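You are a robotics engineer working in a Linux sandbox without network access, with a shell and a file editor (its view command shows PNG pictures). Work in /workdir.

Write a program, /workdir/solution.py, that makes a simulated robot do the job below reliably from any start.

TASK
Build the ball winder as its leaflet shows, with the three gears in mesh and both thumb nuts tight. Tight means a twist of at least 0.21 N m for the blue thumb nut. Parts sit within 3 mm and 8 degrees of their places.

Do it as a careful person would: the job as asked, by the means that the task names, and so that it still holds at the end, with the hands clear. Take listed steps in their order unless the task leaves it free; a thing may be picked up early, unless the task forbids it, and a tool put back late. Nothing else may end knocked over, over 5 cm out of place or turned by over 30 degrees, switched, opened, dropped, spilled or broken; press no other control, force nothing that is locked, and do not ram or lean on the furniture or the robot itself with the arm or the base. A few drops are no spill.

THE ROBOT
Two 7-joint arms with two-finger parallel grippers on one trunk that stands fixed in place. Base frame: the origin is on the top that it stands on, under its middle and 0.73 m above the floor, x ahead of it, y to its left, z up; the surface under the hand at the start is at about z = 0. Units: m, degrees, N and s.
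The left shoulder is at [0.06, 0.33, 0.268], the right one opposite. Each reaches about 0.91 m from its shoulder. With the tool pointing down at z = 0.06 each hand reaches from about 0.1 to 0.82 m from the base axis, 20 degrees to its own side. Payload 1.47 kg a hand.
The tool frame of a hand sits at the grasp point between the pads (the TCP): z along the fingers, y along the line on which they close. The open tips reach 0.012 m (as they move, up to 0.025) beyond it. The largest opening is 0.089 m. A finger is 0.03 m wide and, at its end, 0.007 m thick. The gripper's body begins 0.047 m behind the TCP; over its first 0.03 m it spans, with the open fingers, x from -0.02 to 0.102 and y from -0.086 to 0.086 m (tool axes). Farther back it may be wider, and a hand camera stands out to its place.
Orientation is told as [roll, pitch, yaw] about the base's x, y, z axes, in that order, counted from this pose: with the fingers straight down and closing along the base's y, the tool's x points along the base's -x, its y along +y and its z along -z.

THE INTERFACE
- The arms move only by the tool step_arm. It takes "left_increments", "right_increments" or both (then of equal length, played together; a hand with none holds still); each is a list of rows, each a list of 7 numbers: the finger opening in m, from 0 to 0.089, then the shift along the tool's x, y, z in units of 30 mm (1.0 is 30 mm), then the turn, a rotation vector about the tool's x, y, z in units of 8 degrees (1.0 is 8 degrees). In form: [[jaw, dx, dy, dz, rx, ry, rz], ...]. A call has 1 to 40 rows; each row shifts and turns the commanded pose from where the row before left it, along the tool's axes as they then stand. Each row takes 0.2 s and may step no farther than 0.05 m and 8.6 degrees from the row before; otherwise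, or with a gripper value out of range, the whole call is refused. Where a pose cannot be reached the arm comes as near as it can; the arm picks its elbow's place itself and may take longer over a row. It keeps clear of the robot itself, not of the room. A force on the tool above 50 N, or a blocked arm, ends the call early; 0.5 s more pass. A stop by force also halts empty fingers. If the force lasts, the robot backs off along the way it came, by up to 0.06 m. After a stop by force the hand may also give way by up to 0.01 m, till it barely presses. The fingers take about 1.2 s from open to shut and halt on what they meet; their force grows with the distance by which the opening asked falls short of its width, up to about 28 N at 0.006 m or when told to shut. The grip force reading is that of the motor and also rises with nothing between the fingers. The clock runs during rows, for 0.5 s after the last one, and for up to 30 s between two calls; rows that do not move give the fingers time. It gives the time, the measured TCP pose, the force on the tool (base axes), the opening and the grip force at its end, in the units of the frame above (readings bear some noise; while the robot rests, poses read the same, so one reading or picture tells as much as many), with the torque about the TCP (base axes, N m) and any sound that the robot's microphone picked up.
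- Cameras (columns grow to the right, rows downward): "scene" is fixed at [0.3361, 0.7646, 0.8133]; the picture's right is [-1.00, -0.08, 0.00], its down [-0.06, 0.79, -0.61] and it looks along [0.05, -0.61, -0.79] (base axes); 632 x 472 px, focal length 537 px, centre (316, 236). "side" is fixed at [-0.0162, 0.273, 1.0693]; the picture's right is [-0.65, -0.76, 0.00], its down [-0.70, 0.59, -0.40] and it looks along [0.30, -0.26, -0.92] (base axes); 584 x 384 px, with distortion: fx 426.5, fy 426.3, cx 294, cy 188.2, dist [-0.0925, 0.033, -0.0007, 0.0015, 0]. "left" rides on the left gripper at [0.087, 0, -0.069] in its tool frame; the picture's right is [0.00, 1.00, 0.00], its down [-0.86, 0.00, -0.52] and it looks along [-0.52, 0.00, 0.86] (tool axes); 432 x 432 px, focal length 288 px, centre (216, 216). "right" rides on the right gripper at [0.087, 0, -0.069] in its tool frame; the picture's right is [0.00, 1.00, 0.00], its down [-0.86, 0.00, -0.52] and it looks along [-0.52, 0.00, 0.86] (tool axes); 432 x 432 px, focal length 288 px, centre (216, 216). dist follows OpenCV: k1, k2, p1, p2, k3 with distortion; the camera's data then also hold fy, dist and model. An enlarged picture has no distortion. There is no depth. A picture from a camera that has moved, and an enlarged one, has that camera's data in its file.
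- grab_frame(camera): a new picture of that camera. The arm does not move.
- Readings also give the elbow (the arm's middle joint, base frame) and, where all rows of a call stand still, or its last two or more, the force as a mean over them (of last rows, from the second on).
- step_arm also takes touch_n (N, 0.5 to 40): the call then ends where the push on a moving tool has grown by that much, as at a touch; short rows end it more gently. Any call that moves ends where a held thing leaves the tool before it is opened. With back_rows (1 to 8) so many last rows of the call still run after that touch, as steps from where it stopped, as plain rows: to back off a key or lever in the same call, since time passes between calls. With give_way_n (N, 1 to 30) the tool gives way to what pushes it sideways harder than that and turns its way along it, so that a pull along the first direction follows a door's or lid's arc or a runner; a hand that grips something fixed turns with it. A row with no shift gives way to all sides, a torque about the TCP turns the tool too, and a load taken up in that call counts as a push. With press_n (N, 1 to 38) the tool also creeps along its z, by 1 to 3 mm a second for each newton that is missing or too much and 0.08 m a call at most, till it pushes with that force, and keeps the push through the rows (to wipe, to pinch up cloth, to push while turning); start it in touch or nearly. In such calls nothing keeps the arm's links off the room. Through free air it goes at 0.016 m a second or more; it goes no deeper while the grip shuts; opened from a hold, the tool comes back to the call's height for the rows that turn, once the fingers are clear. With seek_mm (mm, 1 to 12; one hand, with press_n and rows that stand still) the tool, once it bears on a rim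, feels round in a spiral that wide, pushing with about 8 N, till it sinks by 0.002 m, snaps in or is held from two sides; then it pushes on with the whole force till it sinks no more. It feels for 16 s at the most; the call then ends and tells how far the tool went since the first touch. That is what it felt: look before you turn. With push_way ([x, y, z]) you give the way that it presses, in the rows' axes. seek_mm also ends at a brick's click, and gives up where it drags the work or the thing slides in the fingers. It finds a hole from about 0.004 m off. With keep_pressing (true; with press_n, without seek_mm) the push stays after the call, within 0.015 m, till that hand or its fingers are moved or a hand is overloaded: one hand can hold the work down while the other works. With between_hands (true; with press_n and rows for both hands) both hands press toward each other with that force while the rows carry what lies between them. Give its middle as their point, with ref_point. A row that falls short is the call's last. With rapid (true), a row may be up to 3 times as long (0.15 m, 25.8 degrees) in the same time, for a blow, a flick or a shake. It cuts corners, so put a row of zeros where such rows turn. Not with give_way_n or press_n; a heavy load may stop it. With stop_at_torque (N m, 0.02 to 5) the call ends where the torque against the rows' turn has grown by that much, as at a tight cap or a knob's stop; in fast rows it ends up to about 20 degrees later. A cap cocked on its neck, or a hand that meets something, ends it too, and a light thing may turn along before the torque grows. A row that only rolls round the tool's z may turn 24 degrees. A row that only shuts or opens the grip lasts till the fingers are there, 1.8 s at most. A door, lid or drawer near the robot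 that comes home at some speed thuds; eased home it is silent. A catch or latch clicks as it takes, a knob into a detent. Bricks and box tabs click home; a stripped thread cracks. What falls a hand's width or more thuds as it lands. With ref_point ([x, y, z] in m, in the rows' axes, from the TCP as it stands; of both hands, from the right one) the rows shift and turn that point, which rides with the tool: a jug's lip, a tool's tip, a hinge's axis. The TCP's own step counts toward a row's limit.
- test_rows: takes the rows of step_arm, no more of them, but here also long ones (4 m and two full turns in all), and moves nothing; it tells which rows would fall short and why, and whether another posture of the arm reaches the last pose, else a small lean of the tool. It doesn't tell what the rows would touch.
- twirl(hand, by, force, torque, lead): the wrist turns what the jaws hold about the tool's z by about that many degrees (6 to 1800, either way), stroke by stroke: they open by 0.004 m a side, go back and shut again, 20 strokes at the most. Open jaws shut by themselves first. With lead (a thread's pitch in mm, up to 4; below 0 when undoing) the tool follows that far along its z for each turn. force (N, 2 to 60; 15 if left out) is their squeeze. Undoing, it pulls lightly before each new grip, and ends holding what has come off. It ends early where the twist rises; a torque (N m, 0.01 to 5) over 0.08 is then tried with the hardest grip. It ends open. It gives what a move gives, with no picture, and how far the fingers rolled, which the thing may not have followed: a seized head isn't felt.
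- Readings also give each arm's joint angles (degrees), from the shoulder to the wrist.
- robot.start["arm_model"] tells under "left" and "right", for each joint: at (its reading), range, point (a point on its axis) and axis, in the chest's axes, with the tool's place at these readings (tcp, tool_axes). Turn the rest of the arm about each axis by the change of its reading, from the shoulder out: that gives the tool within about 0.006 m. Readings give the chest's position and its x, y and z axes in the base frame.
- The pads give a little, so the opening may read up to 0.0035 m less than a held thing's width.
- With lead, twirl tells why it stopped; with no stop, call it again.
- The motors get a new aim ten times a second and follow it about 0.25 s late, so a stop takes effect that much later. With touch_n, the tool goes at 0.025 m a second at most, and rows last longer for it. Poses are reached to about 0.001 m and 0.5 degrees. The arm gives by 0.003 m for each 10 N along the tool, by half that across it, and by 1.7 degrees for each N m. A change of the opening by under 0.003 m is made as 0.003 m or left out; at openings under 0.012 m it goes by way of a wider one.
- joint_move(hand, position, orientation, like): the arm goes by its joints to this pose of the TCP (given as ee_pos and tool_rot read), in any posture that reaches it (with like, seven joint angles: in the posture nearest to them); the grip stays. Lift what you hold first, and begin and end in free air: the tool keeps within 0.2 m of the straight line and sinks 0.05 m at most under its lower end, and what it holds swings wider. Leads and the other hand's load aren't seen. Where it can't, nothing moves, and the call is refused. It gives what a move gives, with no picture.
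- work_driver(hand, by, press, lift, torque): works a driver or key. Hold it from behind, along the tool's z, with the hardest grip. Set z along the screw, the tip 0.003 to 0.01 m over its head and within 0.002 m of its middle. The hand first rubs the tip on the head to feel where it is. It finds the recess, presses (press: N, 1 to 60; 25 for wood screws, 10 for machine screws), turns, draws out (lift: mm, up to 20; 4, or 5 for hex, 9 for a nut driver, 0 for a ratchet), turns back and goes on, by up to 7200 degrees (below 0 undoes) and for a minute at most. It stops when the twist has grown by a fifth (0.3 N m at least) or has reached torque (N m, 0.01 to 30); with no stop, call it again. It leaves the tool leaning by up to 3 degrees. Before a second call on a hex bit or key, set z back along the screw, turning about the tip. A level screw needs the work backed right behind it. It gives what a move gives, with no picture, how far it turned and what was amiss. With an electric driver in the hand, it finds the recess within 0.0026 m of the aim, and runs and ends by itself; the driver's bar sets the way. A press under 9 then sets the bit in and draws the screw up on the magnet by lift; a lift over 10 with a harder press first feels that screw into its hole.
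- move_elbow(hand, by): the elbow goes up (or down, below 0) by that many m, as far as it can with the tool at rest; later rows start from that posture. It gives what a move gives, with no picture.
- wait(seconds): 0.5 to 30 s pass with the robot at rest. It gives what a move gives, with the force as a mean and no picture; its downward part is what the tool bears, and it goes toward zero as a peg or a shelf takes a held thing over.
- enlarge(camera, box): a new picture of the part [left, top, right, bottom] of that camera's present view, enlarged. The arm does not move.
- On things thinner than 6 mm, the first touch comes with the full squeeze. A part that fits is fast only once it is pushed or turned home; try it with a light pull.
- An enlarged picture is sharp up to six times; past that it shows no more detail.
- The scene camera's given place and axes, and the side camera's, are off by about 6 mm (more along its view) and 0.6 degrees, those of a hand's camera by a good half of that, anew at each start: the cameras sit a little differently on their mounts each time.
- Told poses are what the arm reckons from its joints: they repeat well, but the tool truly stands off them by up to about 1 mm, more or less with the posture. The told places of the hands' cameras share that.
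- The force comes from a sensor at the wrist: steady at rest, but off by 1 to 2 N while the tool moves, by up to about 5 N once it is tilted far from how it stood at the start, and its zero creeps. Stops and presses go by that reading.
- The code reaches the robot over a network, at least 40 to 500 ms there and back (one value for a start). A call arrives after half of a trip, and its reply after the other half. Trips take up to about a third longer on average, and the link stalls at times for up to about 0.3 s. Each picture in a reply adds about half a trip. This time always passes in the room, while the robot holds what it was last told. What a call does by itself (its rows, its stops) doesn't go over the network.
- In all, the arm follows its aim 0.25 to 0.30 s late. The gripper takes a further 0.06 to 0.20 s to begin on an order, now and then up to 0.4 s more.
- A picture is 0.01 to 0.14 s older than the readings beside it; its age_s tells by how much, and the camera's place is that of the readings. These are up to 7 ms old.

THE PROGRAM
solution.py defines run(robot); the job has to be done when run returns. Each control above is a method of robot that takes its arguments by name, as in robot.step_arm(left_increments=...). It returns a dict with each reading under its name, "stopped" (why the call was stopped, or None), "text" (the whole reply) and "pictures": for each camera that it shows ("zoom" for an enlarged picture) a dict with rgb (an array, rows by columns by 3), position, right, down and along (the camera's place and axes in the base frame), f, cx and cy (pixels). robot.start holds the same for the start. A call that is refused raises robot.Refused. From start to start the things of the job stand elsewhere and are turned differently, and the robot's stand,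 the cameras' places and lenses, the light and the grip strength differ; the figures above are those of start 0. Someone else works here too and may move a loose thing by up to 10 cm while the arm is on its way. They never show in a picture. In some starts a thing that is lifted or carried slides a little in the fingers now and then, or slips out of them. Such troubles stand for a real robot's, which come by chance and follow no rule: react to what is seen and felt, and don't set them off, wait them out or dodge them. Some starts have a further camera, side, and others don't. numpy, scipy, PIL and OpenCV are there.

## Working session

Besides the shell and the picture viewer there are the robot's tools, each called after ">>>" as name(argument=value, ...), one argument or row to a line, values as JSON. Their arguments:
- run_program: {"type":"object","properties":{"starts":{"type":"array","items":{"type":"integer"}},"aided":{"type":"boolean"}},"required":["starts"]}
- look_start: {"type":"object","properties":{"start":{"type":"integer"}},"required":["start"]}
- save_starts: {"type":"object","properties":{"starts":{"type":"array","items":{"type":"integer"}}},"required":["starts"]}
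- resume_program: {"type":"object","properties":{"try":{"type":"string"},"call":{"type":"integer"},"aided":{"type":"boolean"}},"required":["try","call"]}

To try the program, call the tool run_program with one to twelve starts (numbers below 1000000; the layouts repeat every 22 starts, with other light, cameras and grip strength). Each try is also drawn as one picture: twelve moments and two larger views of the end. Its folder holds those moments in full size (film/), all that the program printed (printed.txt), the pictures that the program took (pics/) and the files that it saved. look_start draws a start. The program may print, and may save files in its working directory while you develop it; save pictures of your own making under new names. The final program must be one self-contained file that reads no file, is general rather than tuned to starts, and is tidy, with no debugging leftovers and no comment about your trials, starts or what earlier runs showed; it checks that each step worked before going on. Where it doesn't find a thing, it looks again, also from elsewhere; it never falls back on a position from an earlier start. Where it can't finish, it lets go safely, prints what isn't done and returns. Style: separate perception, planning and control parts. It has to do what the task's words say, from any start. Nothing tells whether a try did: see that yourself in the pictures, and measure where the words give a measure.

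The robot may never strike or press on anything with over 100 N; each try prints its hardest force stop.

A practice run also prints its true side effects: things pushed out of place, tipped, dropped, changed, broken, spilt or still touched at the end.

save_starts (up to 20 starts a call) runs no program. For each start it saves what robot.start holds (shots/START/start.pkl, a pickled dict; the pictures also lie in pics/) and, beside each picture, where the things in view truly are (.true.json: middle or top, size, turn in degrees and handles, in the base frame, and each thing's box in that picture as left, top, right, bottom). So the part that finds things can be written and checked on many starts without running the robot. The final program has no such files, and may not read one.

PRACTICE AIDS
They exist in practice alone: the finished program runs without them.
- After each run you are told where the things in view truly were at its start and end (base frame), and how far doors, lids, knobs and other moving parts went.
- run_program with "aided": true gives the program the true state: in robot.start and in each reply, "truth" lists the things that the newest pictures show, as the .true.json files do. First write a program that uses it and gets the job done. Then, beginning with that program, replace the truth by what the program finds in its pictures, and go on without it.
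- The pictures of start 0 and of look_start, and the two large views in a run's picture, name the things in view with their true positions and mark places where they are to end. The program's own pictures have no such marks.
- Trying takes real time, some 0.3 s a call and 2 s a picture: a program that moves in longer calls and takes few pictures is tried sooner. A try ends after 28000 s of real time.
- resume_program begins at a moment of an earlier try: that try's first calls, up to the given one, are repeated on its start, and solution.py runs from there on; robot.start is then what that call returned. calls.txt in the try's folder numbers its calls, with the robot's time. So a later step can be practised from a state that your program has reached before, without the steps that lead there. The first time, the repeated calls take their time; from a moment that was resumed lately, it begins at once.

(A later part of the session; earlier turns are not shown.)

```bash
cd /workdir/dev; cat src/30_find.py src/32_bench.py
```

```text
GOOD_SCORE, FAIR_SCORE = 0.45, 0.3


@dataclass
class Sighting:
    """A pose that explains some pictures, and how well it does, from 0 to 1."""
    pose: np.ndarray
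    score: float
    support: float = 0.0        # the share of its edges that the pictures show


def resting_turns(kind, tilt):
    """Orientations in which the part may lie with its axis tilted this much."""
    headings = (0,) if tilt in (0, 180) else range(0, 360, 18 if tilt > 30 else 45)
    if kind.teeth:
        spins = np.linspace(0, 360 / kind.teeth, 6 if tilt == 0 else 3 if tilt < 30 else 1, endpoint=False)
    else:
        spins = np.arange(0, max(kind.period, 1), 15 if tilt < 30 else 90)
    return [turn(EZ, h) @ turn(EY, tilt) @ turn(EZ, spin - h * (tilt < 30))
            for h in headings for spin in spins]


class SilhouetteSearch:
    """Slides a part's silhouette over the patches of its colour round a place in several views."""
    CELL = 1.2 * MM

    def __init__(self, kind, place, radius, views, screens, ground):
        self.shape, self.body, self.place, self.ground = kind.shape, kind.body, place, ground
        self.half = int(1.4 * kind.body.reach / self.CELL)
        self.slack = int((1.3 * radius + 0.02 + 0.6 * kind.body.reach) / self.CELL)
        steps = np.arange(-radius, radius + MM, 1.5 * MM)
        self.grid = np.array(list(itertools.product(place[0] + steps, place[1] + steps,
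                                                    np.array(kind.perches) * MM)))
        self.patches = [self._patch(view, kind.colour, screens) for view in views]

    def _patch(self, view, colour, screens):
        zoom = 1 / (view.scale(self.place) * self.CELL)
        evidence = (view.likeness(colour) - 0.5) * view.free(screens, self.ground(self.place))
        evidence = cv2.GaussianBlur(evidence, (0, 0), 0.4 / zoom)
        side = 2 * (self.half + self.slack) + 1
        corner = side // 2 - zoom * view.project(self.place)
        return view, zoom, cv2.warpAffine(evidence, np.column_stack([zoom * np.eye(2), corner]), (side, side))

    def best_pose(self, matrix):
        """The best resting pose with this orientation, and its evidence."""
        corners = (self.body.corners - self.body.middle) @ matrix.T
        feet = (self.shape.corners - self.body.middle) @ matrix.T
        feet = feet[feet[:, 2] < feet[:, 2].min() + BOARD_LEVEL]
        feet = feet[::len(feet) // 60 + 1]
        heights = (self.ground(self.grid[:, None] + feet) - feet[:, 2]).max(1)
        middles = self.grid + heights[:, None] * EZ
        reference = np.append(self.place[:2], np.median(heights))
        total = np.zeros(len(middles))
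        for view, zoom, patch in self.patches:
            pixels = (view.project(reference + corners) - view.project(reference)) * zoom + self.half
            stamp = np.zeros((2 * self.half + 1,) * 2, np.uint8)
            for solid in np.split(pixels, np.cumsum([len(s) for s in self.body.solids[:-1]])):
                paint_hull(stamp, solid)
            sums = cv2.matchTemplate(patch, stamp.astype(np.float32), cv2.TM_CCORR)
            at = (view.project(middles) - view.project(self.place)) * zoom + self.slack
            at = np.clip(at.round().astype(int), 0, 2 * self.slack)
            total += sums[at[:, 1], at[:, 0]]
        best = total.argmax()
        return make_pose(middles[best] - matrix @ self.body.middle, matrix), total[best]


def edge_support(shape, pose, views, screens):
    return Fit(shape, pose, views, spread(1, 1, 1, 1), screens).refine(0.5).support


def colour_share(kind, pose, views, screens):
    """How much of the part's silhouette has its colour, and how much of a band around it."""
    inside, around, ground = [], [], apply(pose, kind.body.corners)[:, 2].min()
    for view in views:
        free, likeness = view.free(screens, ground), view.likeness(kind.colour)
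        covered = view.mask(screens_before(view, kind.shape, pose, screens), 1.5 * MM, ground + 5 * MM)
        body = view.mask([(kind.body, pose)])
        near, far = (view.mask([(kind.shape, pose)], grow) for grow in (1.5 * MM, 5 * MM))
        inside.append(likeness[body & ~covered])
        around.append(likeness[far & ~near & free])
    return tuple(float(np.concatenate(shares + [[0]]).mean()) for shares in (inside, around))


def settle(kind, pose, views, screens, doubt, reach=3.0):
    """Fit a part to the views from a guess that is good to about reach mm, and rate the result."""
    doubt = doubt if kind.period else np.append(doubt[:5], 1e-6)
    coarse, fine = ([r for r in reaches if r <= reach] for reaches in ((5, 4, 3, 2.5, 2), (1, 1, 0.7, 0.5)))
    fit = Fit(kind.shape, pose, views, doubt, screens)
    fit.refine(*coarse, colour=kind.colour, body=kind.body)
    fit.search(np.minimum(2 * doubt, spread(1.5, 1.5, 0, 0))).refine(*fine)
    lying = abs(pose[2, 2]) < 0.5
    for slide in (0, 5, -5, 10, -10)[:5 if lying else 1] if coarse else ():
        if fit.support < 0.55:
            guess = pose @ make_pose(slide * MM * EZ)
            plain = Fit(kind.shape, guess, views, doubt, screens).refine(*coarse, *fine)
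            fit = max(fit, plain, key=lambda f: f.support)
    inside, around = colour_share(kind, fit.pose, views, screens)
    return Sighting(fit.pose, float(np.sqrt(fit.support) * max(inside - around, 0)), fit.support)


def turned_to_marker(kind, pose, views, screens):
    """A gear turned by whole teeth to where the views speak most for its marker, or least against it."""
    def evidence(teeth):
        fit = Fit(kind.marker, spun(pose, pitch * teeth), views, spread(1, 1, 1, 1), screens).refine(0.5)
        return (fit.support - 0.35) * fit.seen - 3 * MM * min(abs(teeth), 3)

    pitch = 360 / kind.teeth
    count = round(kind.period / pitch)
    return spun(pose, pitch * max(np.arange(count) - count // 2, key=evidence))


def settle_turned(kind, pose, views, screens, doubt, reach):
    """Fit a part as settle does; a gear may also have been turned by any angle."""
    found = settle(kind, pose, views, screens, doubt, reach)
    for quarter in (1, -1, 2) if kind.teeth else ():
        if found.support < 0.6:
            other = settle(kind, spun(pose, quarter * 90 / kind.teeth), views, screens, doubt, reach)
            found = max(found, other, key=lambda sighting: sighting.support)
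    if kind.marker and found.score > 0:
        pose = turned_to_marker(kind, found.pose, views, screens)
        found = settle(kind, pose, views, screens, spread(1, 1, 2, 2), 0.7)
    return found


def views_of(place, views, most=4):
    """The views that show a place best, none of them hidden there."""
    def off_centre(view):
        return distance(view.project(place), view.size / 2)

    def shows(view):
        pixel = view.project(place)
        return view.inside(pixel, 4) and not view.hidden[int(pixel[1]), int(pixel[0])]

    return sorted(filter(shows, views), key=off_centre)[:most]


def locate(kind, place, radius, views, screens, ground, tilts=None, sure=0.62):
    """The best explanation of the views by a part that rests round a place, with one of some tilts."""
    search = SilhouetteSearch(kind, place, radius, views, screens, ground)
    guesses = []
    for tilt in tilts or kind.rests:
        ranked = sorted((search.best_pose(m) for m in resting_turns(kind, tilt)), key=lambda g: -g[1])
        lead = ranked[0][0]
        axis = 0 if kind.period == 360 and not kind.teeth else 2
        rivals = [g for g in ranked if angle_between(g[0][:3, axis], lead[:3, axis]) > 70]
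        guesses.append((tilt, ranked[:1] + rivals[:1]))
    most = max(family[0][1] for _, family in guesses)
    best = Sighting(guesses[0][1][0][0], 0.0)
    for tilt, family in guesses:
        doubt = spread(4, 0.5, 0.7, 10) if tilt in (0, 180) else spread(4, 4, 8, 10)
        for pose, evidence in family:
            if evidence > max(0.6 * most - 10, 0):
                found = settle(kind, pose, views, screens, doubt)
                found.score *= 0.75 if found.pose[2, 2] < -0.5 else 1
                best = max(best, found, key=lambda sighting: sighting.score)
        if best.score > sure:
            break
    return settle_turned(kind, best.pose, views, screens, spread(1, 1, 2, 2), 0.7) if kind.marker else best


def fit_in_hand(kind, view, in_hand, depth, screens):
    """The pose of a part between the pads, or None if the view does not show it well enough.

    The pads hold it at a depth along the fingers; it may have slid and turned a little.
    """
    pads, guess = view.tool @ make_pose(depth * EZ), view.tool @ in_hand
    doubt = np.array([1 * MM, 1 * MM, 2 * MM, *np.radians([0.7, 3, 1.5 if kind.period else 0.3])])

    def fit_from(pose, slack=1):
        return Fit(kind.shape, pose, [view], slack * doubt, screens, pads, wobble=0)

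    def nearby(pose):
        return fit_from(pose).search(spread(2, 3, 0, 0)).refine(1, 1, 0.7, 0.5, 0.3)

    def slid(pose):
        return nearby(fit_from(pose, 4).search(np.array([8 * MM, 0, 12 * MM, 0, 0.1, 0])).refine(2, 1.5, 1).pose)

    def tipped(angle):
        return turned(guess, turn(pads[:3, 1], angle), pads[:3, 3])

    spins = [spun(guess, a * 90 / kind.teeth) for a in (1, -1, 2)] if kind.teeth else []
    trials = ([(nearby, pose, 0.75) for pose in (*spins, tipped(4), tipped(-4))]
              + [(slid, pose, 0.58) for pose in (guess, *spins, *map(tipped, (10, -10, 20, -20, 35, -35)))])
    best = nearby(guess)
    for method, pose, enough in trials:
        if best.support < enough:
            fit = method(pose)
            tipping = angle_between(fit.pose[:3, 2], best.pose[:3, 2])
            best = fit if fit.support > best.support + 0.04 + 0.004 * tipping else best
    if kind is CRANK_GEAR:
        best = nearby(turned_to_marker(kind, best.pose, [view], screens))
    unscreened = Fit(kind.shape, best.pose, [view], doubt).refine(0.5)
    return best.pose if best.support > 0.4 and best.seen > 0.5 * unscreened.seen else None


class GroundMap:
    """What the views say about each spot of the bench; ground gives the level under any points."""

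    def __init__(self, frame, xs, ys, cell, ground):
        self.cell = cell
        x, y = np.meshgrid(np.arange(*xs, cell), np.arange(*ys, cell), indexing="ij")
        self.points = apply(frame, np.stack([x, y, np.zeros_like(x)], -1))
        self.points[..., 2] = np.maximum(ground(self.points), MAT_LEVEL)

    def likeness(self, material, height, views, screens=()):
        """The mean likeness at a height over the ground, less where few views see a spot, and their number."""
        total, count = np.zeros((2, *self.points.shape[:2]), np.float32)
        for view in views:
            pixels = view.project(self.points + height * EZ)
            inside, likeness = view.inside(pixels), sample(view.likeness(material), pixels)
            for level in np.unique(self.points[inside, 2]):
                free = view.free(screens, level, 2 * MM).astype(np.float32)
                seen = sample(free, pixels) * (inside & (self.points[..., 2] == level))
                total += seen * likeness
                count += seen
        return total / (count + 0.5), count

    def likely_places(self, kind, views, screens):
        """Places where the colour and size of a patch suit the part, the likeliest first."""
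        height = min(kind.body.middle[2], 25 * MM)
        likeness = self.likeness(kind.colour, height, views, screens)[0]
        size = max(kind.body.high[0], 8 * MM) / self.cell
        peaks = cv2.GaussianBlur(likeness, (0, 0), 0.55 * size) - cv2.GaussianBlur(likeness, (0, 0), 1.8 * size)
        while peaks.max() > 0.08:
            index = np.unravel_index(peaks.argmax(), peaks.shape)
            yield self.points[index] + height * EZ
            cv2.circle(peaks, (int(index[1]), int(index[0])), int(size + 6 * MM / self.cell), 0, -1)


def find_base(view):
    """The pose of the board-sized gap in the mat, or None.  The cleats hold the base with its holes to the front."""
    bench = GroundMap(np.eye(4), (0.0, 0.8), (-0.6, 0.6), 4 * MM, lambda points: BOARD_LEVEL)
    mat, seen = bench.likeness("mat", 0, [view])
    evidence = (0.5 - 1.5 * mat) * seen
    spots = np.moveaxis(np.indices((101, 101)) - 50, 0, -1) * bench.cell
    guesses = []
    for yaw in range(-90, 90, 4):
        outside = beyond(BOARD_AREA, make_pose(matrix=turn(EZ, yaw)), np.dstack([spots, 0 * spots[..., 0]]))
        stamp = (outside < 0) - 2.0 * ((outside > 10 * MM) & (outside < 35 * MM))
        sums = cv2.filter2D(evidence, -1, stamp / np.abs(stamp).sum(), borderType=cv2.BORDER_CONSTANT)
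        index = np.unravel_index(sums.argmax(), sums.shape)
        guesses.append((sums[index], yaw, bench.points[index]))
    _, yaw, middle = max(guesses, key=lambda guess: guess[0])
    fit = Fit(BASE_SHAPE, make_pose(middle, turn(EZ, yaw)), [view], spread(10, 8, 0.1, 5))
    if fit.refine(12, 10, 8, 6, 4, colour="mat").refine(3, 2, 1).support < 0.4:
        return None
    return make_pose([*fit.pose[:2, 3], BOARD_LEVEL], turn(EZ, heading(fit.pose[:3, 0])))


def calibrate(optics, views):
    """Fit the base and the camera's mount together.  Returns whether that worked."""
    random = np.random.default_rng(0)
    for attempt in range(8):
        fit = Fit(BASE_SHAPE, optics.base, views, spread(20, 3, 0.1, 5), calibrating=True)
        fit.values[6:9] = random.normal(0, 2 * MM, 3) * (attempt > 0)
        fit.refine(20, 16, 12, 10, 8, 6, 4, 3, colour="mat").refine(2, 2, 1.5, 1, 1, 0.7, 0.5, 0.5)
        if fit.support > 0.65:
            optics.mount_error, optics.base = optics.mount_error @ fit.mount_change, fit.pose
            views = [view.renewed() for view in views]
            optics.balance_on_mat(views)
            note('axles', edge_support(AXLES_SHAPE, optics.base, views, []), edge_support(AXLES_SHAPE, spun(optics.base, 180), views, []))  #DBG
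            return edge_support(AXLES_SHAPE, optics.base, views, []) > 0.3
    return False


@dataclass(eq=False)
class Part:
    kind: Kind
    pose: np.ndarray
    state: str = "loose"        # or "held", "fitted", "prop"
    views: list = field(default_factory=list)   # close-ups of it as it lies now
    doubtful: bool = False      # whether it may have moved since it was measured

    @property
    def middle(self):
        return apply(self.pose, self.kind.shape.middle)

    @property
    def tilt(self):
        return angle_between(self.pose[:3, 2], EZ)

    @property
    def outline(self):
        return apply(self.pose, self.kind.shape.corners)

    @property
    def blocks(self):
        return [block.at(self.pose, 2 * MM * (self.state == "loose")) for block in self.kind.blocks]

    @property
    def piece(self):
        return self.kind.shape, self.pose


class Bench:
    """What is known of the base and of the parts around it."""

    def __init__(self):
        self.base = None
        self.parts = []
        self.perches = []       # what parts stood on before they were taken
        self.traces = {}        # for each kind that has gone astray, where it was last

    def of_kind(self, kind, state=None):
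        return [part for part in self.parts if part.kind is kind and state in (None, part.state)]

    def in_state(self, state):
        return [part for part in self.parts if part.state == state]

    def others(self, without):
        return [part for part in self.parts if part not in without and part.state != "held"]

    def screens(self, *without):
        return ([(BASE_SHAPE, self.base), (LEAFLET_SHAPE, self.base)]
                + [part.piece for part in self.others(without)])

    def blocks(self, *without):
        if self.base is None:
            return [slab((-1000, 1000), (520 * side, 1500 * side), (0, 2000)) for side in (1, -1)]
        return ([block.at(self.base) for block in GROUND_BLOCKS + ROOM_BLOCKS + BASE_BLOCKS] + self.perches
                + [block for part in self.others(without) for block in part.blocks])

    def ground(self, points):
        """The level on which a thing would lie at each of some points."""
        level = ground_level(self.base, points)
        for gear in (part for part in self.in_state("fitted") if part.kind.teeth):
            over = np.linalg.norm(points[..., :2] - gear.pose[:2, 3], axis=-1) < 2 * MM * gear.kind.teeth
            level = np.where(over, BOARD_LEVEL + 16 * MM, level)
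        return level

    def over_axle(self, point):
        local = apply(inverse(self.base), point)
        return any(distance(local[:2], np.array(axle[:2]) * MM) < 6 * MM for axle in AXLES)

    def missing(self):
        return [kind for kind in KINDS if len(self.of_kind(kind)) < kind.count]

    def add(self, part):
        self.parts.append(part)
        if part.kind is GUIDE and part.tilt < 10 and self.ground(part.middle) < BOARD_LEVEL:
            self.parts = [other for other in self.parts if other.kind is not GUIDE_STAND]
            self.parts.append(Part(GUIDE_STAND, part.pose, "prop"))

    def lose(self, part, place):
        self.parts.remove(part)
        self.traces[part.kind] = place

    def candidates(self, kind, views):
        """Sightings of parts of a kind that are not yet known, the best first."""
        wanted, sightings = kind.count - len(self.of_kind(kind)), []
        places = GroundMap(self.base, *BENCH_AREA, 3 * MM, self.ground).likely_places(kind, views, self.screens())
        for place in itertools.islice(places, wanted + 5):
            screens = self.screens() + [(kind.shape, s.pose) for s in sightings if s.score > FAIR_SCORE]
            near = views_of(place, views)
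            if len(near) >= 2:
                found = locate(kind, place, 8 * MM + 0.4 * kind.body.reach, near, screens, self.ground)
                sightings = self._distinct(kind, sightings + [found])
            if sum(s.score > GOOD_SCORE for s in sightings) == wanted:
                break
        return sightings

    def _distinct(self, kind, sightings):
        """The best of some sightings that take up room of their own."""
        taken, kept = [part.middle for part in self.others(())], []
        for sighting in sorted(sightings, key=lambda s: -s.score):
            middle = apply(sighting.pose, kind.shape.middle)
            if all(distance(middle, other) > min(kind.shape.high[0], 12 * MM) for other in taken):
                taken.append(middle)
                kept.append(sighting)
        return kept

    def take_stock(self, views):
        """Add the parts that the views show."""
        for kind in self.missing():
            sightings = self.candidates(kind, views)
            for sighting in sightings[:kind.count - len(self.of_kind(kind))]:
                LOG.append((kind, sighting, ' '.join('%.2f' % s.score for s in sightings if s.score > 0.1)))  #DBG
                if sighting.score > FAIR_SCORE:
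                    self.add(Part(kind, sighting.pose))

    def gone_from(self, view, part):
        """Whether a view shows bare ground where a part was."""
        body = view.mask([(part.kind.body, part.pose)])
        seen = body & view.free(self.screens(part), part.outline[:, 2].min(), 2 * MM)
        if not view.inside(view.project(part.middle), 10) or seen.sum() < max(0.6 * body.sum(), 40):
            return False
        bare = np.max([view.likeness(ground)[seen] for ground in BACKDROPS[-1]], axis=0).mean()
        return bare > 0.5 and view.likeness(part.kind.colour)[seen].mean() < 0.35
```

```bash
cd /workdir/dev; cat src/50_arm.py src/52_clear.py src/54_route.py
```

```text
# =============================================================================
# PLANNING
# =============================================================================

TOOL_DOWN = np.diag([-1.0, 1.0, -1.0])


def tool_down(yaw=0.0, pitch=0.0):
    return turn(EZ, yaw) @ turn(EY, pitch) @ TOOL_DOWN


def turns_about(axis, radians):
    """A stack of rotation matrices about the y (1) or z (2) axis."""
    i, j = (axis + 1) % 3, (axis + 2) % 3
    out = np.zeros(np.shape(radians) + (3, 3))
    out[..., axis, axis] = 1
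    out[..., i, i] = out[..., j, j] = np.cos(radians)
    out[..., j, i] = np.sin(radians)
    out[..., i, j] = -out[..., j, i]
    return out


class Arm:
    """Kinematics of one arm.  Stretched upright, its joints turn about z and y by turns."""

    def __init__(self, model, chest):
        self.limits = np.array(model["range"], float)
        undo, points, axes = np.eye(4), [], []
        for point, axis, angle in zip(np.array(model["point"]), model["axis"], model["at"]):
            points.append(apply(undo, point) + chest)
            axes.append(undo[:3, :3] @ axis)
            undo = undo @ turned(np.eye(4), turn(axis, -angle), point)
        self.signs = np.sign(np.sum(axes, axis=1))
        self.shoulder, elbow, wrist = points[1], points[3], points[5]
        self.upper, self.fore = elbow - self.shoulder, wrist - elbow
        self.hand = apply(undo, model["tcp"]) + chest - wrist
        self.upright_tool = turn(EZ, 180)

    def links(self, joints):
        """Rotations of the seven links, and the elbow, wrist and TCP, for many postures."""
        angles = np.radians(np.atleast_2d(joints) * self.signs)
        frames = [turns_about(2, angles[:, 0])]
        for i in range(1, 7):
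            frames.append(frames[-1] @ turns_about(1 if i % 2 else 2, angles[:, i]))
        elbow = self.shoulder + frames[2] @ self.upper
        wrist = elbow + frames[3] @ self.fore
        return frames, elbow, wrist, wrist + frames[5] @ self.hand

    def tools(self, joints):
        frames, _, _, tcp = self.links(joints)
        poses = np.tile(np.eye(4), (len(tcp), 1, 1))
        poses[:, :3, :3], poses[:, :3, 3] = frames[6] @ self.upright_tool, tcp
        return poses

    def postures(self, tool, step=3.0):
        """Joint angles that put the tool at a pose, sampled along the last joint's range."""
        last = np.radians(np.arange(-171, 171.1, step))
        sixth = tool[:3, :3] @ self.upright_tool @ turns_about(2, -last)
        span = tool[:3, 3] - sixth @ self.hand - self.shoulder
        upper, fore = self.upper[[2, 0]] @ [1, 1j], self.fore[[2, 0]] @ [1, 1j]
        length = np.linalg.norm(span, axis=1)
        cosine = (length ** 2 - abs(upper) ** 2 - abs(fore) ** 2) / (2 * abs(upper) * abs(fore))
        bend = np.arccos(np.clip(cosine, -1, 1)) + np.angle(upper / fore)
        chord = upper * np.exp(-1j * bend) + fore
        local = np.einsum("nji,nj->ni", sixth, span)
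        sine = local[:, 1] / np.where(abs(chord.imag) < 1e-9, 1e-9, chord.imag)
        usable = (abs(cosine) < 1) & (abs(sine) < 1)
        last, sixth, bend, chord, local, sine = (
            np.concatenate([v[usable]] * 2) for v in (last, sixth, bend, chord, local, sine))
        roll = -np.arcsin(sine)
        roll[len(roll) // 2:] = np.pi - roll[len(roll) // 2:]
        nod = np.arctan2(chord.imag * np.cos(roll), chord.real) - np.arctan2(local[:, 0], local[:, 2])
        third = sixth @ turns_about(1, -nod) @ turns_about(2, -roll) @ turns_about(1, -bend)
        lift = np.arccos(np.clip(third[:, 2, 2], -1, 1))
        first = np.arctan2(third[:, 1, 2], third[:, 0, 2])
        twist = np.arctan2(third[:, 2, 1], -third[:, 2, 0])
        rest = [bend, roll, nod, last]
        joints = np.degrees(np.vstack([np.column_stack([first, lift, twist] + rest),
                                       np.column_stack([first + np.pi, -lift, twist + np.pi] + rest)]))
        centres = self.limits.mean(1)
        joints = wrap(joints * self.signs - centres) + centres
        return joints[self.slack(joints) > 2]

    def slack(self, joints):
        """Degrees left to the nearest joint limit."""
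        return np.minimum(joints - self.limits[:, 0], self.limits[:, 1] - joints).min(-1)

    def balls(self, joints):
        """Centres of the balls in LINK_BALLS, for many postures."""
        frames, elbow, wrist, tcp = self.links(joints)
        origins = [self.shoulder] * 3 + [elbow, wrist, wrist, tcp]
        frames[6] = frames[6] @ self.upright_tool
        mirror = np.array([1, self.signs[0], 1])
        return np.stack([origins[link] + frames[link] @ (centre * mirror)
                         for link, centre in zip(BALL_LINKS, BALL_CENTRES)], 1)


# Balls that enclose the right arm's links (the left is its mirror image):
# link, centre in the link's axes and radius, in mm.
LINK_BALLS = np.array([
    (0, 0, 0, 0, 54), (1, 0, 70, 0, 54), (1, 0, 70, 55, 54), (1, 0, 70, 115, 56),
    (1, 0, 5, 120, 52), (2, 0, 0, 180, 50), (2, 25, 0, 240, 52), (2, 52, 0, 293, 52),
    (3, 0, -70, 0, 52), (3, -40, -68, 40, 52), (3, -77, -65, 85, 52), (3, -77, 0, 90, 48),
    (3, -77, 0, 145, 46), (4, 0, 0, -150, 44), (4, 0, -45, -100, 40), (4, 0, -65, -50, 38),
    (4, 0, -58, 0, 44), (5, 0, 0, 0, 48), (5, -76, 0, -20, 48), (5, -76, 0, 40, 45),
    (6, 0, 0, -175, 46), (6, 0, 18, -122, 44), (6, 0, -18, -122, 44), (6, 0, 28, -72, 38),
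    (6, 0, -28, -72, 38), (6, 92, 0, -81, 23), (6, -42, 0, -100, 26), (6, 0, 30, -8, 32),
    (6, 0, -30, -8, 32)], float)
BALL_LINKS = LINK_BALLS[:, 0].astype(int)
BALL_CENTRES, BALL_RADII = LINK_BALLS[:, 1:4] * MM, LINK_BALLS[:, 4] * MM
BALL_PAIRS = np.array([(i, j) for i, j in itertools.combinations(range(len(LINK_BALLS)), 2)
                       if BALL_LINKS[j] - BALL_LINKS[i] >= 3
                       or (BALL_LINKS[i], BALL_LINKS[j]) == (4, 6) and LINK_BALLS[j, 3] > -150]).T


def tip_reach(opening):
    """How far the fingertips reach beyond the TCP; they swing forward as they close."""
    sideways = 0.0355 - (0.0887 - opening) / 2
    return 0.012 + np.sqrt(0.055 ** 2 - sideways ** 2) - 0.042


def finger_solids(opening):
    """Pad, pad holder and linkage of both fingers, in the tool frame."""
    y, z = opening / 2 / MM, tip_reach(opening) / MM
    linkage = [(y + 3, z - 42), (y + 16, z - 42), (y + 52, z - 66), (y + 44, z - 84), (y + 8, -52)]
    finger = [box((-16, 16), (y, y + 6.5), (z - 40, z)),
              box((-10, 10), (y + 6.5, y + 13.5), (z - 48, z - 8)),
              np.array([(x, *corner) for corner in linkage for x in (-14, 14)]) * MM]
    return finger + [solid * [1, -1, 1] for solid in finger]


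HAND_BODY = [
    np.vstack([box((-25, 25), (-52, 52), (-48, -47)), box((-38, 38), (-50, 50), (-153, -152))]),
    lathe((-200, 42), (-153, 42), count=12),
    box((-12, 12), (-53, 53), (-178, -153)),
    box((-57, -30), (-18, 18), (-121, -79)),
    np.array([(x, y, z) for y in (-14, 14)
              for x, z in ((74, -75), (96, -62), (110, -85), (88, -99))]) * MM,
    np.array([(x, y, z) for y in (-6, 6)
              for x, z in ((34, -128), (34, -114), (80, -84), (86, -97))]) * MM]


def surface_points(solids, spacing):
    """Points that cover the faces of convex solids about this densely, corners included."""
    points = []
    for solid in solids:
        for a, b, c in solid[ConvexHull(solid).simplices]:
            n = int(max(distance(a, b), distance(a, c), distance(b, c)) / (0.6 * spacing)) + 1
            i, j = np.nonzero(np.add.outer(np.arange(n + 1), np.arange(n + 1)) <= n)
            points.append(a + np.outer(i / n, b - a) + np.outer(j / n, c - a))
    corners = [solid for solid in solids if len(solid) <= 16]
    return np.vstack([thinned(np.vstack(points), spacing)] + corners)


def thinned(points, spacing):
    return points[np.unique(np.round(points / spacing).astype(int), axis=0, return_index=True)[1]]


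class Cloud:
    """Points on something that moves with the tool: fine for close work, coarse for travel."""
    COARSE = 16 * MM

    def __init__(self, fine):
        self.fine, self.coarse = fine, thinned(fine, self.COARSE)


@functools.cache
def body_points():
    return surface_points(HAND_BODY, 6 * MM)


@functools.cache
def hand_cloud(opening_mm):
    return Cloud(np.vstack([surface_points(finger_solids(opening_mm * MM), 3 * MM), body_points()]))


@functools.cache
def finger_shape(opening_mm):
    palm = box((-27, 27), (-52, 52), (-60, -45))
    return Shape(finger_solids(opening_mm * MM) + [palm], spacing=20 * MM)


@functools.cache
def ball_shape(radius_mm):
    angles = np.radians([-75, -45, -15, 15, 45, 75])
    profile = zip(1.04 * radius_mm * np.sin(angles), 1.08 * radius_mm * np.cos(angles))
    return Shape([lathe(*profile, count=10)], spacing=50 * MM)


class Obstacles:
    """Boxes, cylinders and balls, for signed distances."""

    def __init__(self, blocks):
        self.blocks = list(blocks)
        to_local = np.array([inverse(b.pose) for b in self.blocks], np.float32)
        self.axes, self.offsets = to_local[:, :3, :3], to_local[:, :3, 3]
        self.halves = np.array([b.half for b in self.blocks], np.float32)
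        self.round = np.array([b.round for b in self.blocks])
        self.padding = np.array([b.padding for b in self.blocks], np.float32)

    def distances(self, points, which=slice(None)):
        """Distance from each point (rows) to each block (columns)."""
        axes, is_round = self.axes[which], self.round[which]
        local = points.astype(np.float32) @ axes.reshape(-1, 3).T + self.offsets[which].ravel()
        x, y, z = (np.abs(local[:, i::3]) for i in range(3))
        half = self.halves[which]
        x = np.where(is_round, np.sqrt(x * x + y * y), x) - half[:, 0]
        y = np.where(is_round, -1, y - half[:, 1])
        z = z - half[:, 2]
        outside = np.sqrt(np.maximum(x, 0) ** 2 + np.maximum(y, 0) ** 2 + np.maximum(z, 0) ** 2)
        return outside + np.minimum(np.maximum(np.maximum(x, y), z), 0) - self.padding[which]

    def clearance(self, cloud, poses, enough=20 * MM):
        """The least gap between the blocks and a cloud at any of the poses, up to enough."""
        poses = np.reshape(poses, (-1, 4, 4))
        centre = cloud.coarse.mean(0)
        size = np.linalg.norm(cloud.coarse - centre, axis=1).max()
        slack = enough + 1.5 * Cloud.COARSE
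        near = self.distances(poses[:, :3, :3] @ centre + poses[:, :3, 3]) < size + slack
        least = enough
        for pose, candidates in zip(poses, near):
            which = np.flatnonzero(candidates)
            if len(which):
                which = which[self.distances(apply(pose, cloud.coarse), which).min(0) < slack]
            if len(which):
                least = min(least, self.distances(apply(pose, cloud.fine), which).min())
            if least < 0:
                break
        return float(least)


CENTRE_POLE = ((-250, 70), (-45, 45), (0, 900))


class Space:
    """Where one arm may go, with the other arm standing as it does."""
    TRAVEL_GAP = 14 * MM
    LINK_GAP = 12 * MM
    MOST_BEND = 159         # of the elbow

    def __init__(self, arm, blocks, other_arm, other_joints, barred=(), leeway=0.0):
        self.arm, self.barred = arm, barred
        others = [Block(make_pose(centre), (0, 0, 0), False, radius) for centre, radius
                  in zip(other_arm.balls(other_joints)[0], BALL_RADII + 8 * MM)]
        columns = [drum(r, 0, top, *a.shoulder[:2] / MM)
                   for a in (arm, other_arm) for r, top in ((69, 18), (60, 270))]
        self.obstacles = Obstacles([*blocks, slab(*CENTRE_POLE), *others, *columns[2:], *columns[:2]])
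        self.obstacles.padding -= leeway

    def bars(self, tool):
        """Whether the tool has come to grief at much the same pose."""
        return any(distance(tool[:3, 3], pose[:3, 3]) < 12 * MM
                   and np.linalg.norm(tool[:3, :3] - pose[:3, :3]) < 0.5 for pose in self.barred)

    def link_gaps(self, joints, cloud=None):
        """The least gap of the arm's links to anything, its own hand and load too, for many postures."""
        balls = self.arm.balls(joints)
        links = BALL_LINKS < 6
        gaps = self.obstacles.distances(balls[:, links].reshape(-1, 3))
        gaps = gaps.reshape(len(balls), links.sum(), -1) - BALL_RADII[links, None]
        gaps[:, BALL_LINKS[links] < 2, -2:] = 1
        i, j = BALL_PAIRS
        own = np.linalg.norm(balls[:, i] - balls[:, j], axis=2) - BALL_RADII[i] - BALL_RADII[j]
        least = np.minimum(gaps.min((1, 2)), own.min(1) + 8 * MM)
        if cloud is not None:
            upper, tools = BALL_LINKS < 3, self.arm.tools(joints)
            centres = (balls[:, upper] - tools[:, None, :3, 3]) @ tools[:, :3, :3]
            spans = cdist(centres.reshape(-1, 3), cloud.coarse).min(1).reshape(len(balls), -1)
            least = np.minimum(least, (spans - BALL_RADII[upper]).min(1) - 8 * MM)
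        return least

    def postures(self, tool, near=None, step=2.0):
        """Clear postures for a tool pose with their costs, the most comfortable first."""
        joints = self.arm.postures(tool, step)
        joints = joints[joints[:, 3] < self.MOST_BEND]
        if len(joints) == 0:
            return joints, np.zeros(0)
        gaps = self.link_gaps(joints)
        joints, gaps = joints[gaps > self.LINK_GAP], gaps[gaps > self.LINK_GAP]
        elbows = self.arm.links(joints)[1]
        cost = (np.maximum(0, 1 - self.arm.slack(joints) / 22) ** 2 * 3
                + np.maximum(0, 1 - gaps / (50 * MM)) ** 2 * 3
                + np.maximum(0, 1 - np.abs(joints[:, 5]) / 25) ** 2
                + np.maximum(0, 1 - joints[:, 3] / 50) ** 2 * 3
                + np.maximum(0, (joints[:, 3] - 146) / 7) ** 2
                + np.maximum(0, (np.abs(joints[:, 4]) - 75) / 35) ** 2
                + np.maximum(0, 0.5 - elbows[:, 2]) * 2
                + (joints[:, 2] / 150) ** 2 + (joints[:, 4] / 150) ** 2)
        if near is not None:
            cost = cost + np.linalg.norm(joints - near, axis=1) / 150
        order = np.argsort(cost)
        return joints[order], cost[order]

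    def follow(self, joints, tools, cloud=None, checked=0):
        """Postures that carry on smoothly from these joints through the poses, or None."""
        path = [joints]
        for tool in tools:
            options = self.arm.postures(tool, step=1.0)
            if len(options) == 0:
                return None
            change = np.linalg.norm(options - path[-1], axis=1)
            if change.min() > 60:
                return None
            path.append(options[change.argmin()])
        path = np.array(path[checked:])
        if self.link_gaps(path, cloud).min() < self.LINK_GAP or self.arm.slack(path).min() < 4:
            return None
        return path

    def sight_gap(self, joints, eye, target, size):
        """By how much the view of a thing of this radius misses everything else."""
        shares = np.linspace(0.1, 1 - size / distance(eye, target), 16)
        points = eye + shares[:, None] * (target - eye)
        links = BALL_LINKS < 5
        own = np.linalg.norm(points[:, None] - self.arm.balls(joints)[0, links], axis=2) - BALL_RADII[links]
        gaps = np.minimum(self.obstacles.distances(points).min(1), own.min(1))
        return float((gaps - size * shares).min())

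    def passable(self, start, end, cloud, gap, link_gap):
        count = int(np.abs(end - start).max() / 2.5) + 2
        joints = start + np.linspace(0, 1, count)[:, None] * (end - start)
        return (self.link_gaps(joints, cloud).min() >= link_gap
                and self.obstacles.clearance(cloud, self.arm.tools(joints), gap) >= gap)

    def route(self, start, end, cloud, tries=400):
        """Postures to pass through, joint by joint in straight lines, or None."""
        if self.obstacles.clearance(cloud, self.arm.tools(start)) < 0:
            free = self._way_out(start, cloud)
            rest = free is not None and self.route(free, end, cloud, tries)
            return [free] + rest if rest else None
        ends = np.array([start, end])
        gap = min(self.TRAVEL_GAP, 0.8 * self.obstacles.clearance(cloud, self.arm.tools(ends)))
        link_gap = min(self.LINK_GAP, self.link_gaps(ends, cloud).min() - 2 * MM)
        if gap < 0:
            return None

        def passable(a, b):
            return self.passable(a, b, cloud, gap, link_gap)

        if passable(start, end):
            return [end]
        for rise in (0.04, 0.08, 0.13, 0.2):
            raised = [self.follow(q, [shifted(self.arm.tools(q)[0], rise * k * EZ) for k in (0.5, 1)])
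                      for q in ends]
            if raised[0] is not None and raised[1] is not None:
                path = [start, raised[0][-1], raised[1][-1], end]
                if all(passable(a, b) for a, b in zip(path, path[1:])):
                    return self._shortened(path, passable)
        path = self._grow_trees(start, end, passable, tries)
        return path and self._shortened(path, passable)

    def _way_out(self, joints, cloud):
        """The nearest posture with some room round the hand, for a hand that starts without."""
        for reach, way in itertools.product((0.02, 0.04, 0.07), (EZ, EY, -EY, EX, -EX)):
            path = self.follow(joints, [shifted(self.arm.tools(joints)[0], reach * way)], checked=1)
            if path is not None and self.obstacles.clearance(cloud, self.arm.tools(path[-1])) > 8 * MM:
                return path[-1]
        return None

    def _grow_trees(self, start, end, passable, tries):
        random = np.random.default_rng(0)
        trees = [[(start, None)], [(end, None)]]

        def extend(tree, goal, reach):
            node = min(tree, key=lambda n: distance(n[0], goal))
            step = goal - node[0]
            joints = node[0] + step * min(1, reach / max(np.linalg.norm(step), 1e-9))
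            if passable(node[0], joints):
                tree.append((joints, node))
                return tree[-1]
            return None

        def branch(node):
            return [] if node is None else [node[0]] + branch(node[1])

        for attempt in range(tries):
            blend = start + random.random() * (end - start)
            goal = blend + random.normal(0, 20 + attempt / 8, 7)
            goal = np.clip(goal, self.arm.limits[:, 0] + 5, self.arm.limits[:, 1] - 5)
            side = attempt % 2
            grown = extend(trees[side], goal, 45)
            met = grown and extend(trees[1 - side], grown[0], 1e6)
            if met:
                path = branch(grown)[::-1] + branch(met)[1:]
                return path[::-1] if side else path
        return None

    @staticmethod
    def _shortened(path, passable):
        short, i = [], 0
        while i < len(path) - 1:
            i = next((j for j in range(len(path) - 1, i + 1, -1) if passable(path[i], path[j])), i + 1)
            short.append(path[i])
        return short
```

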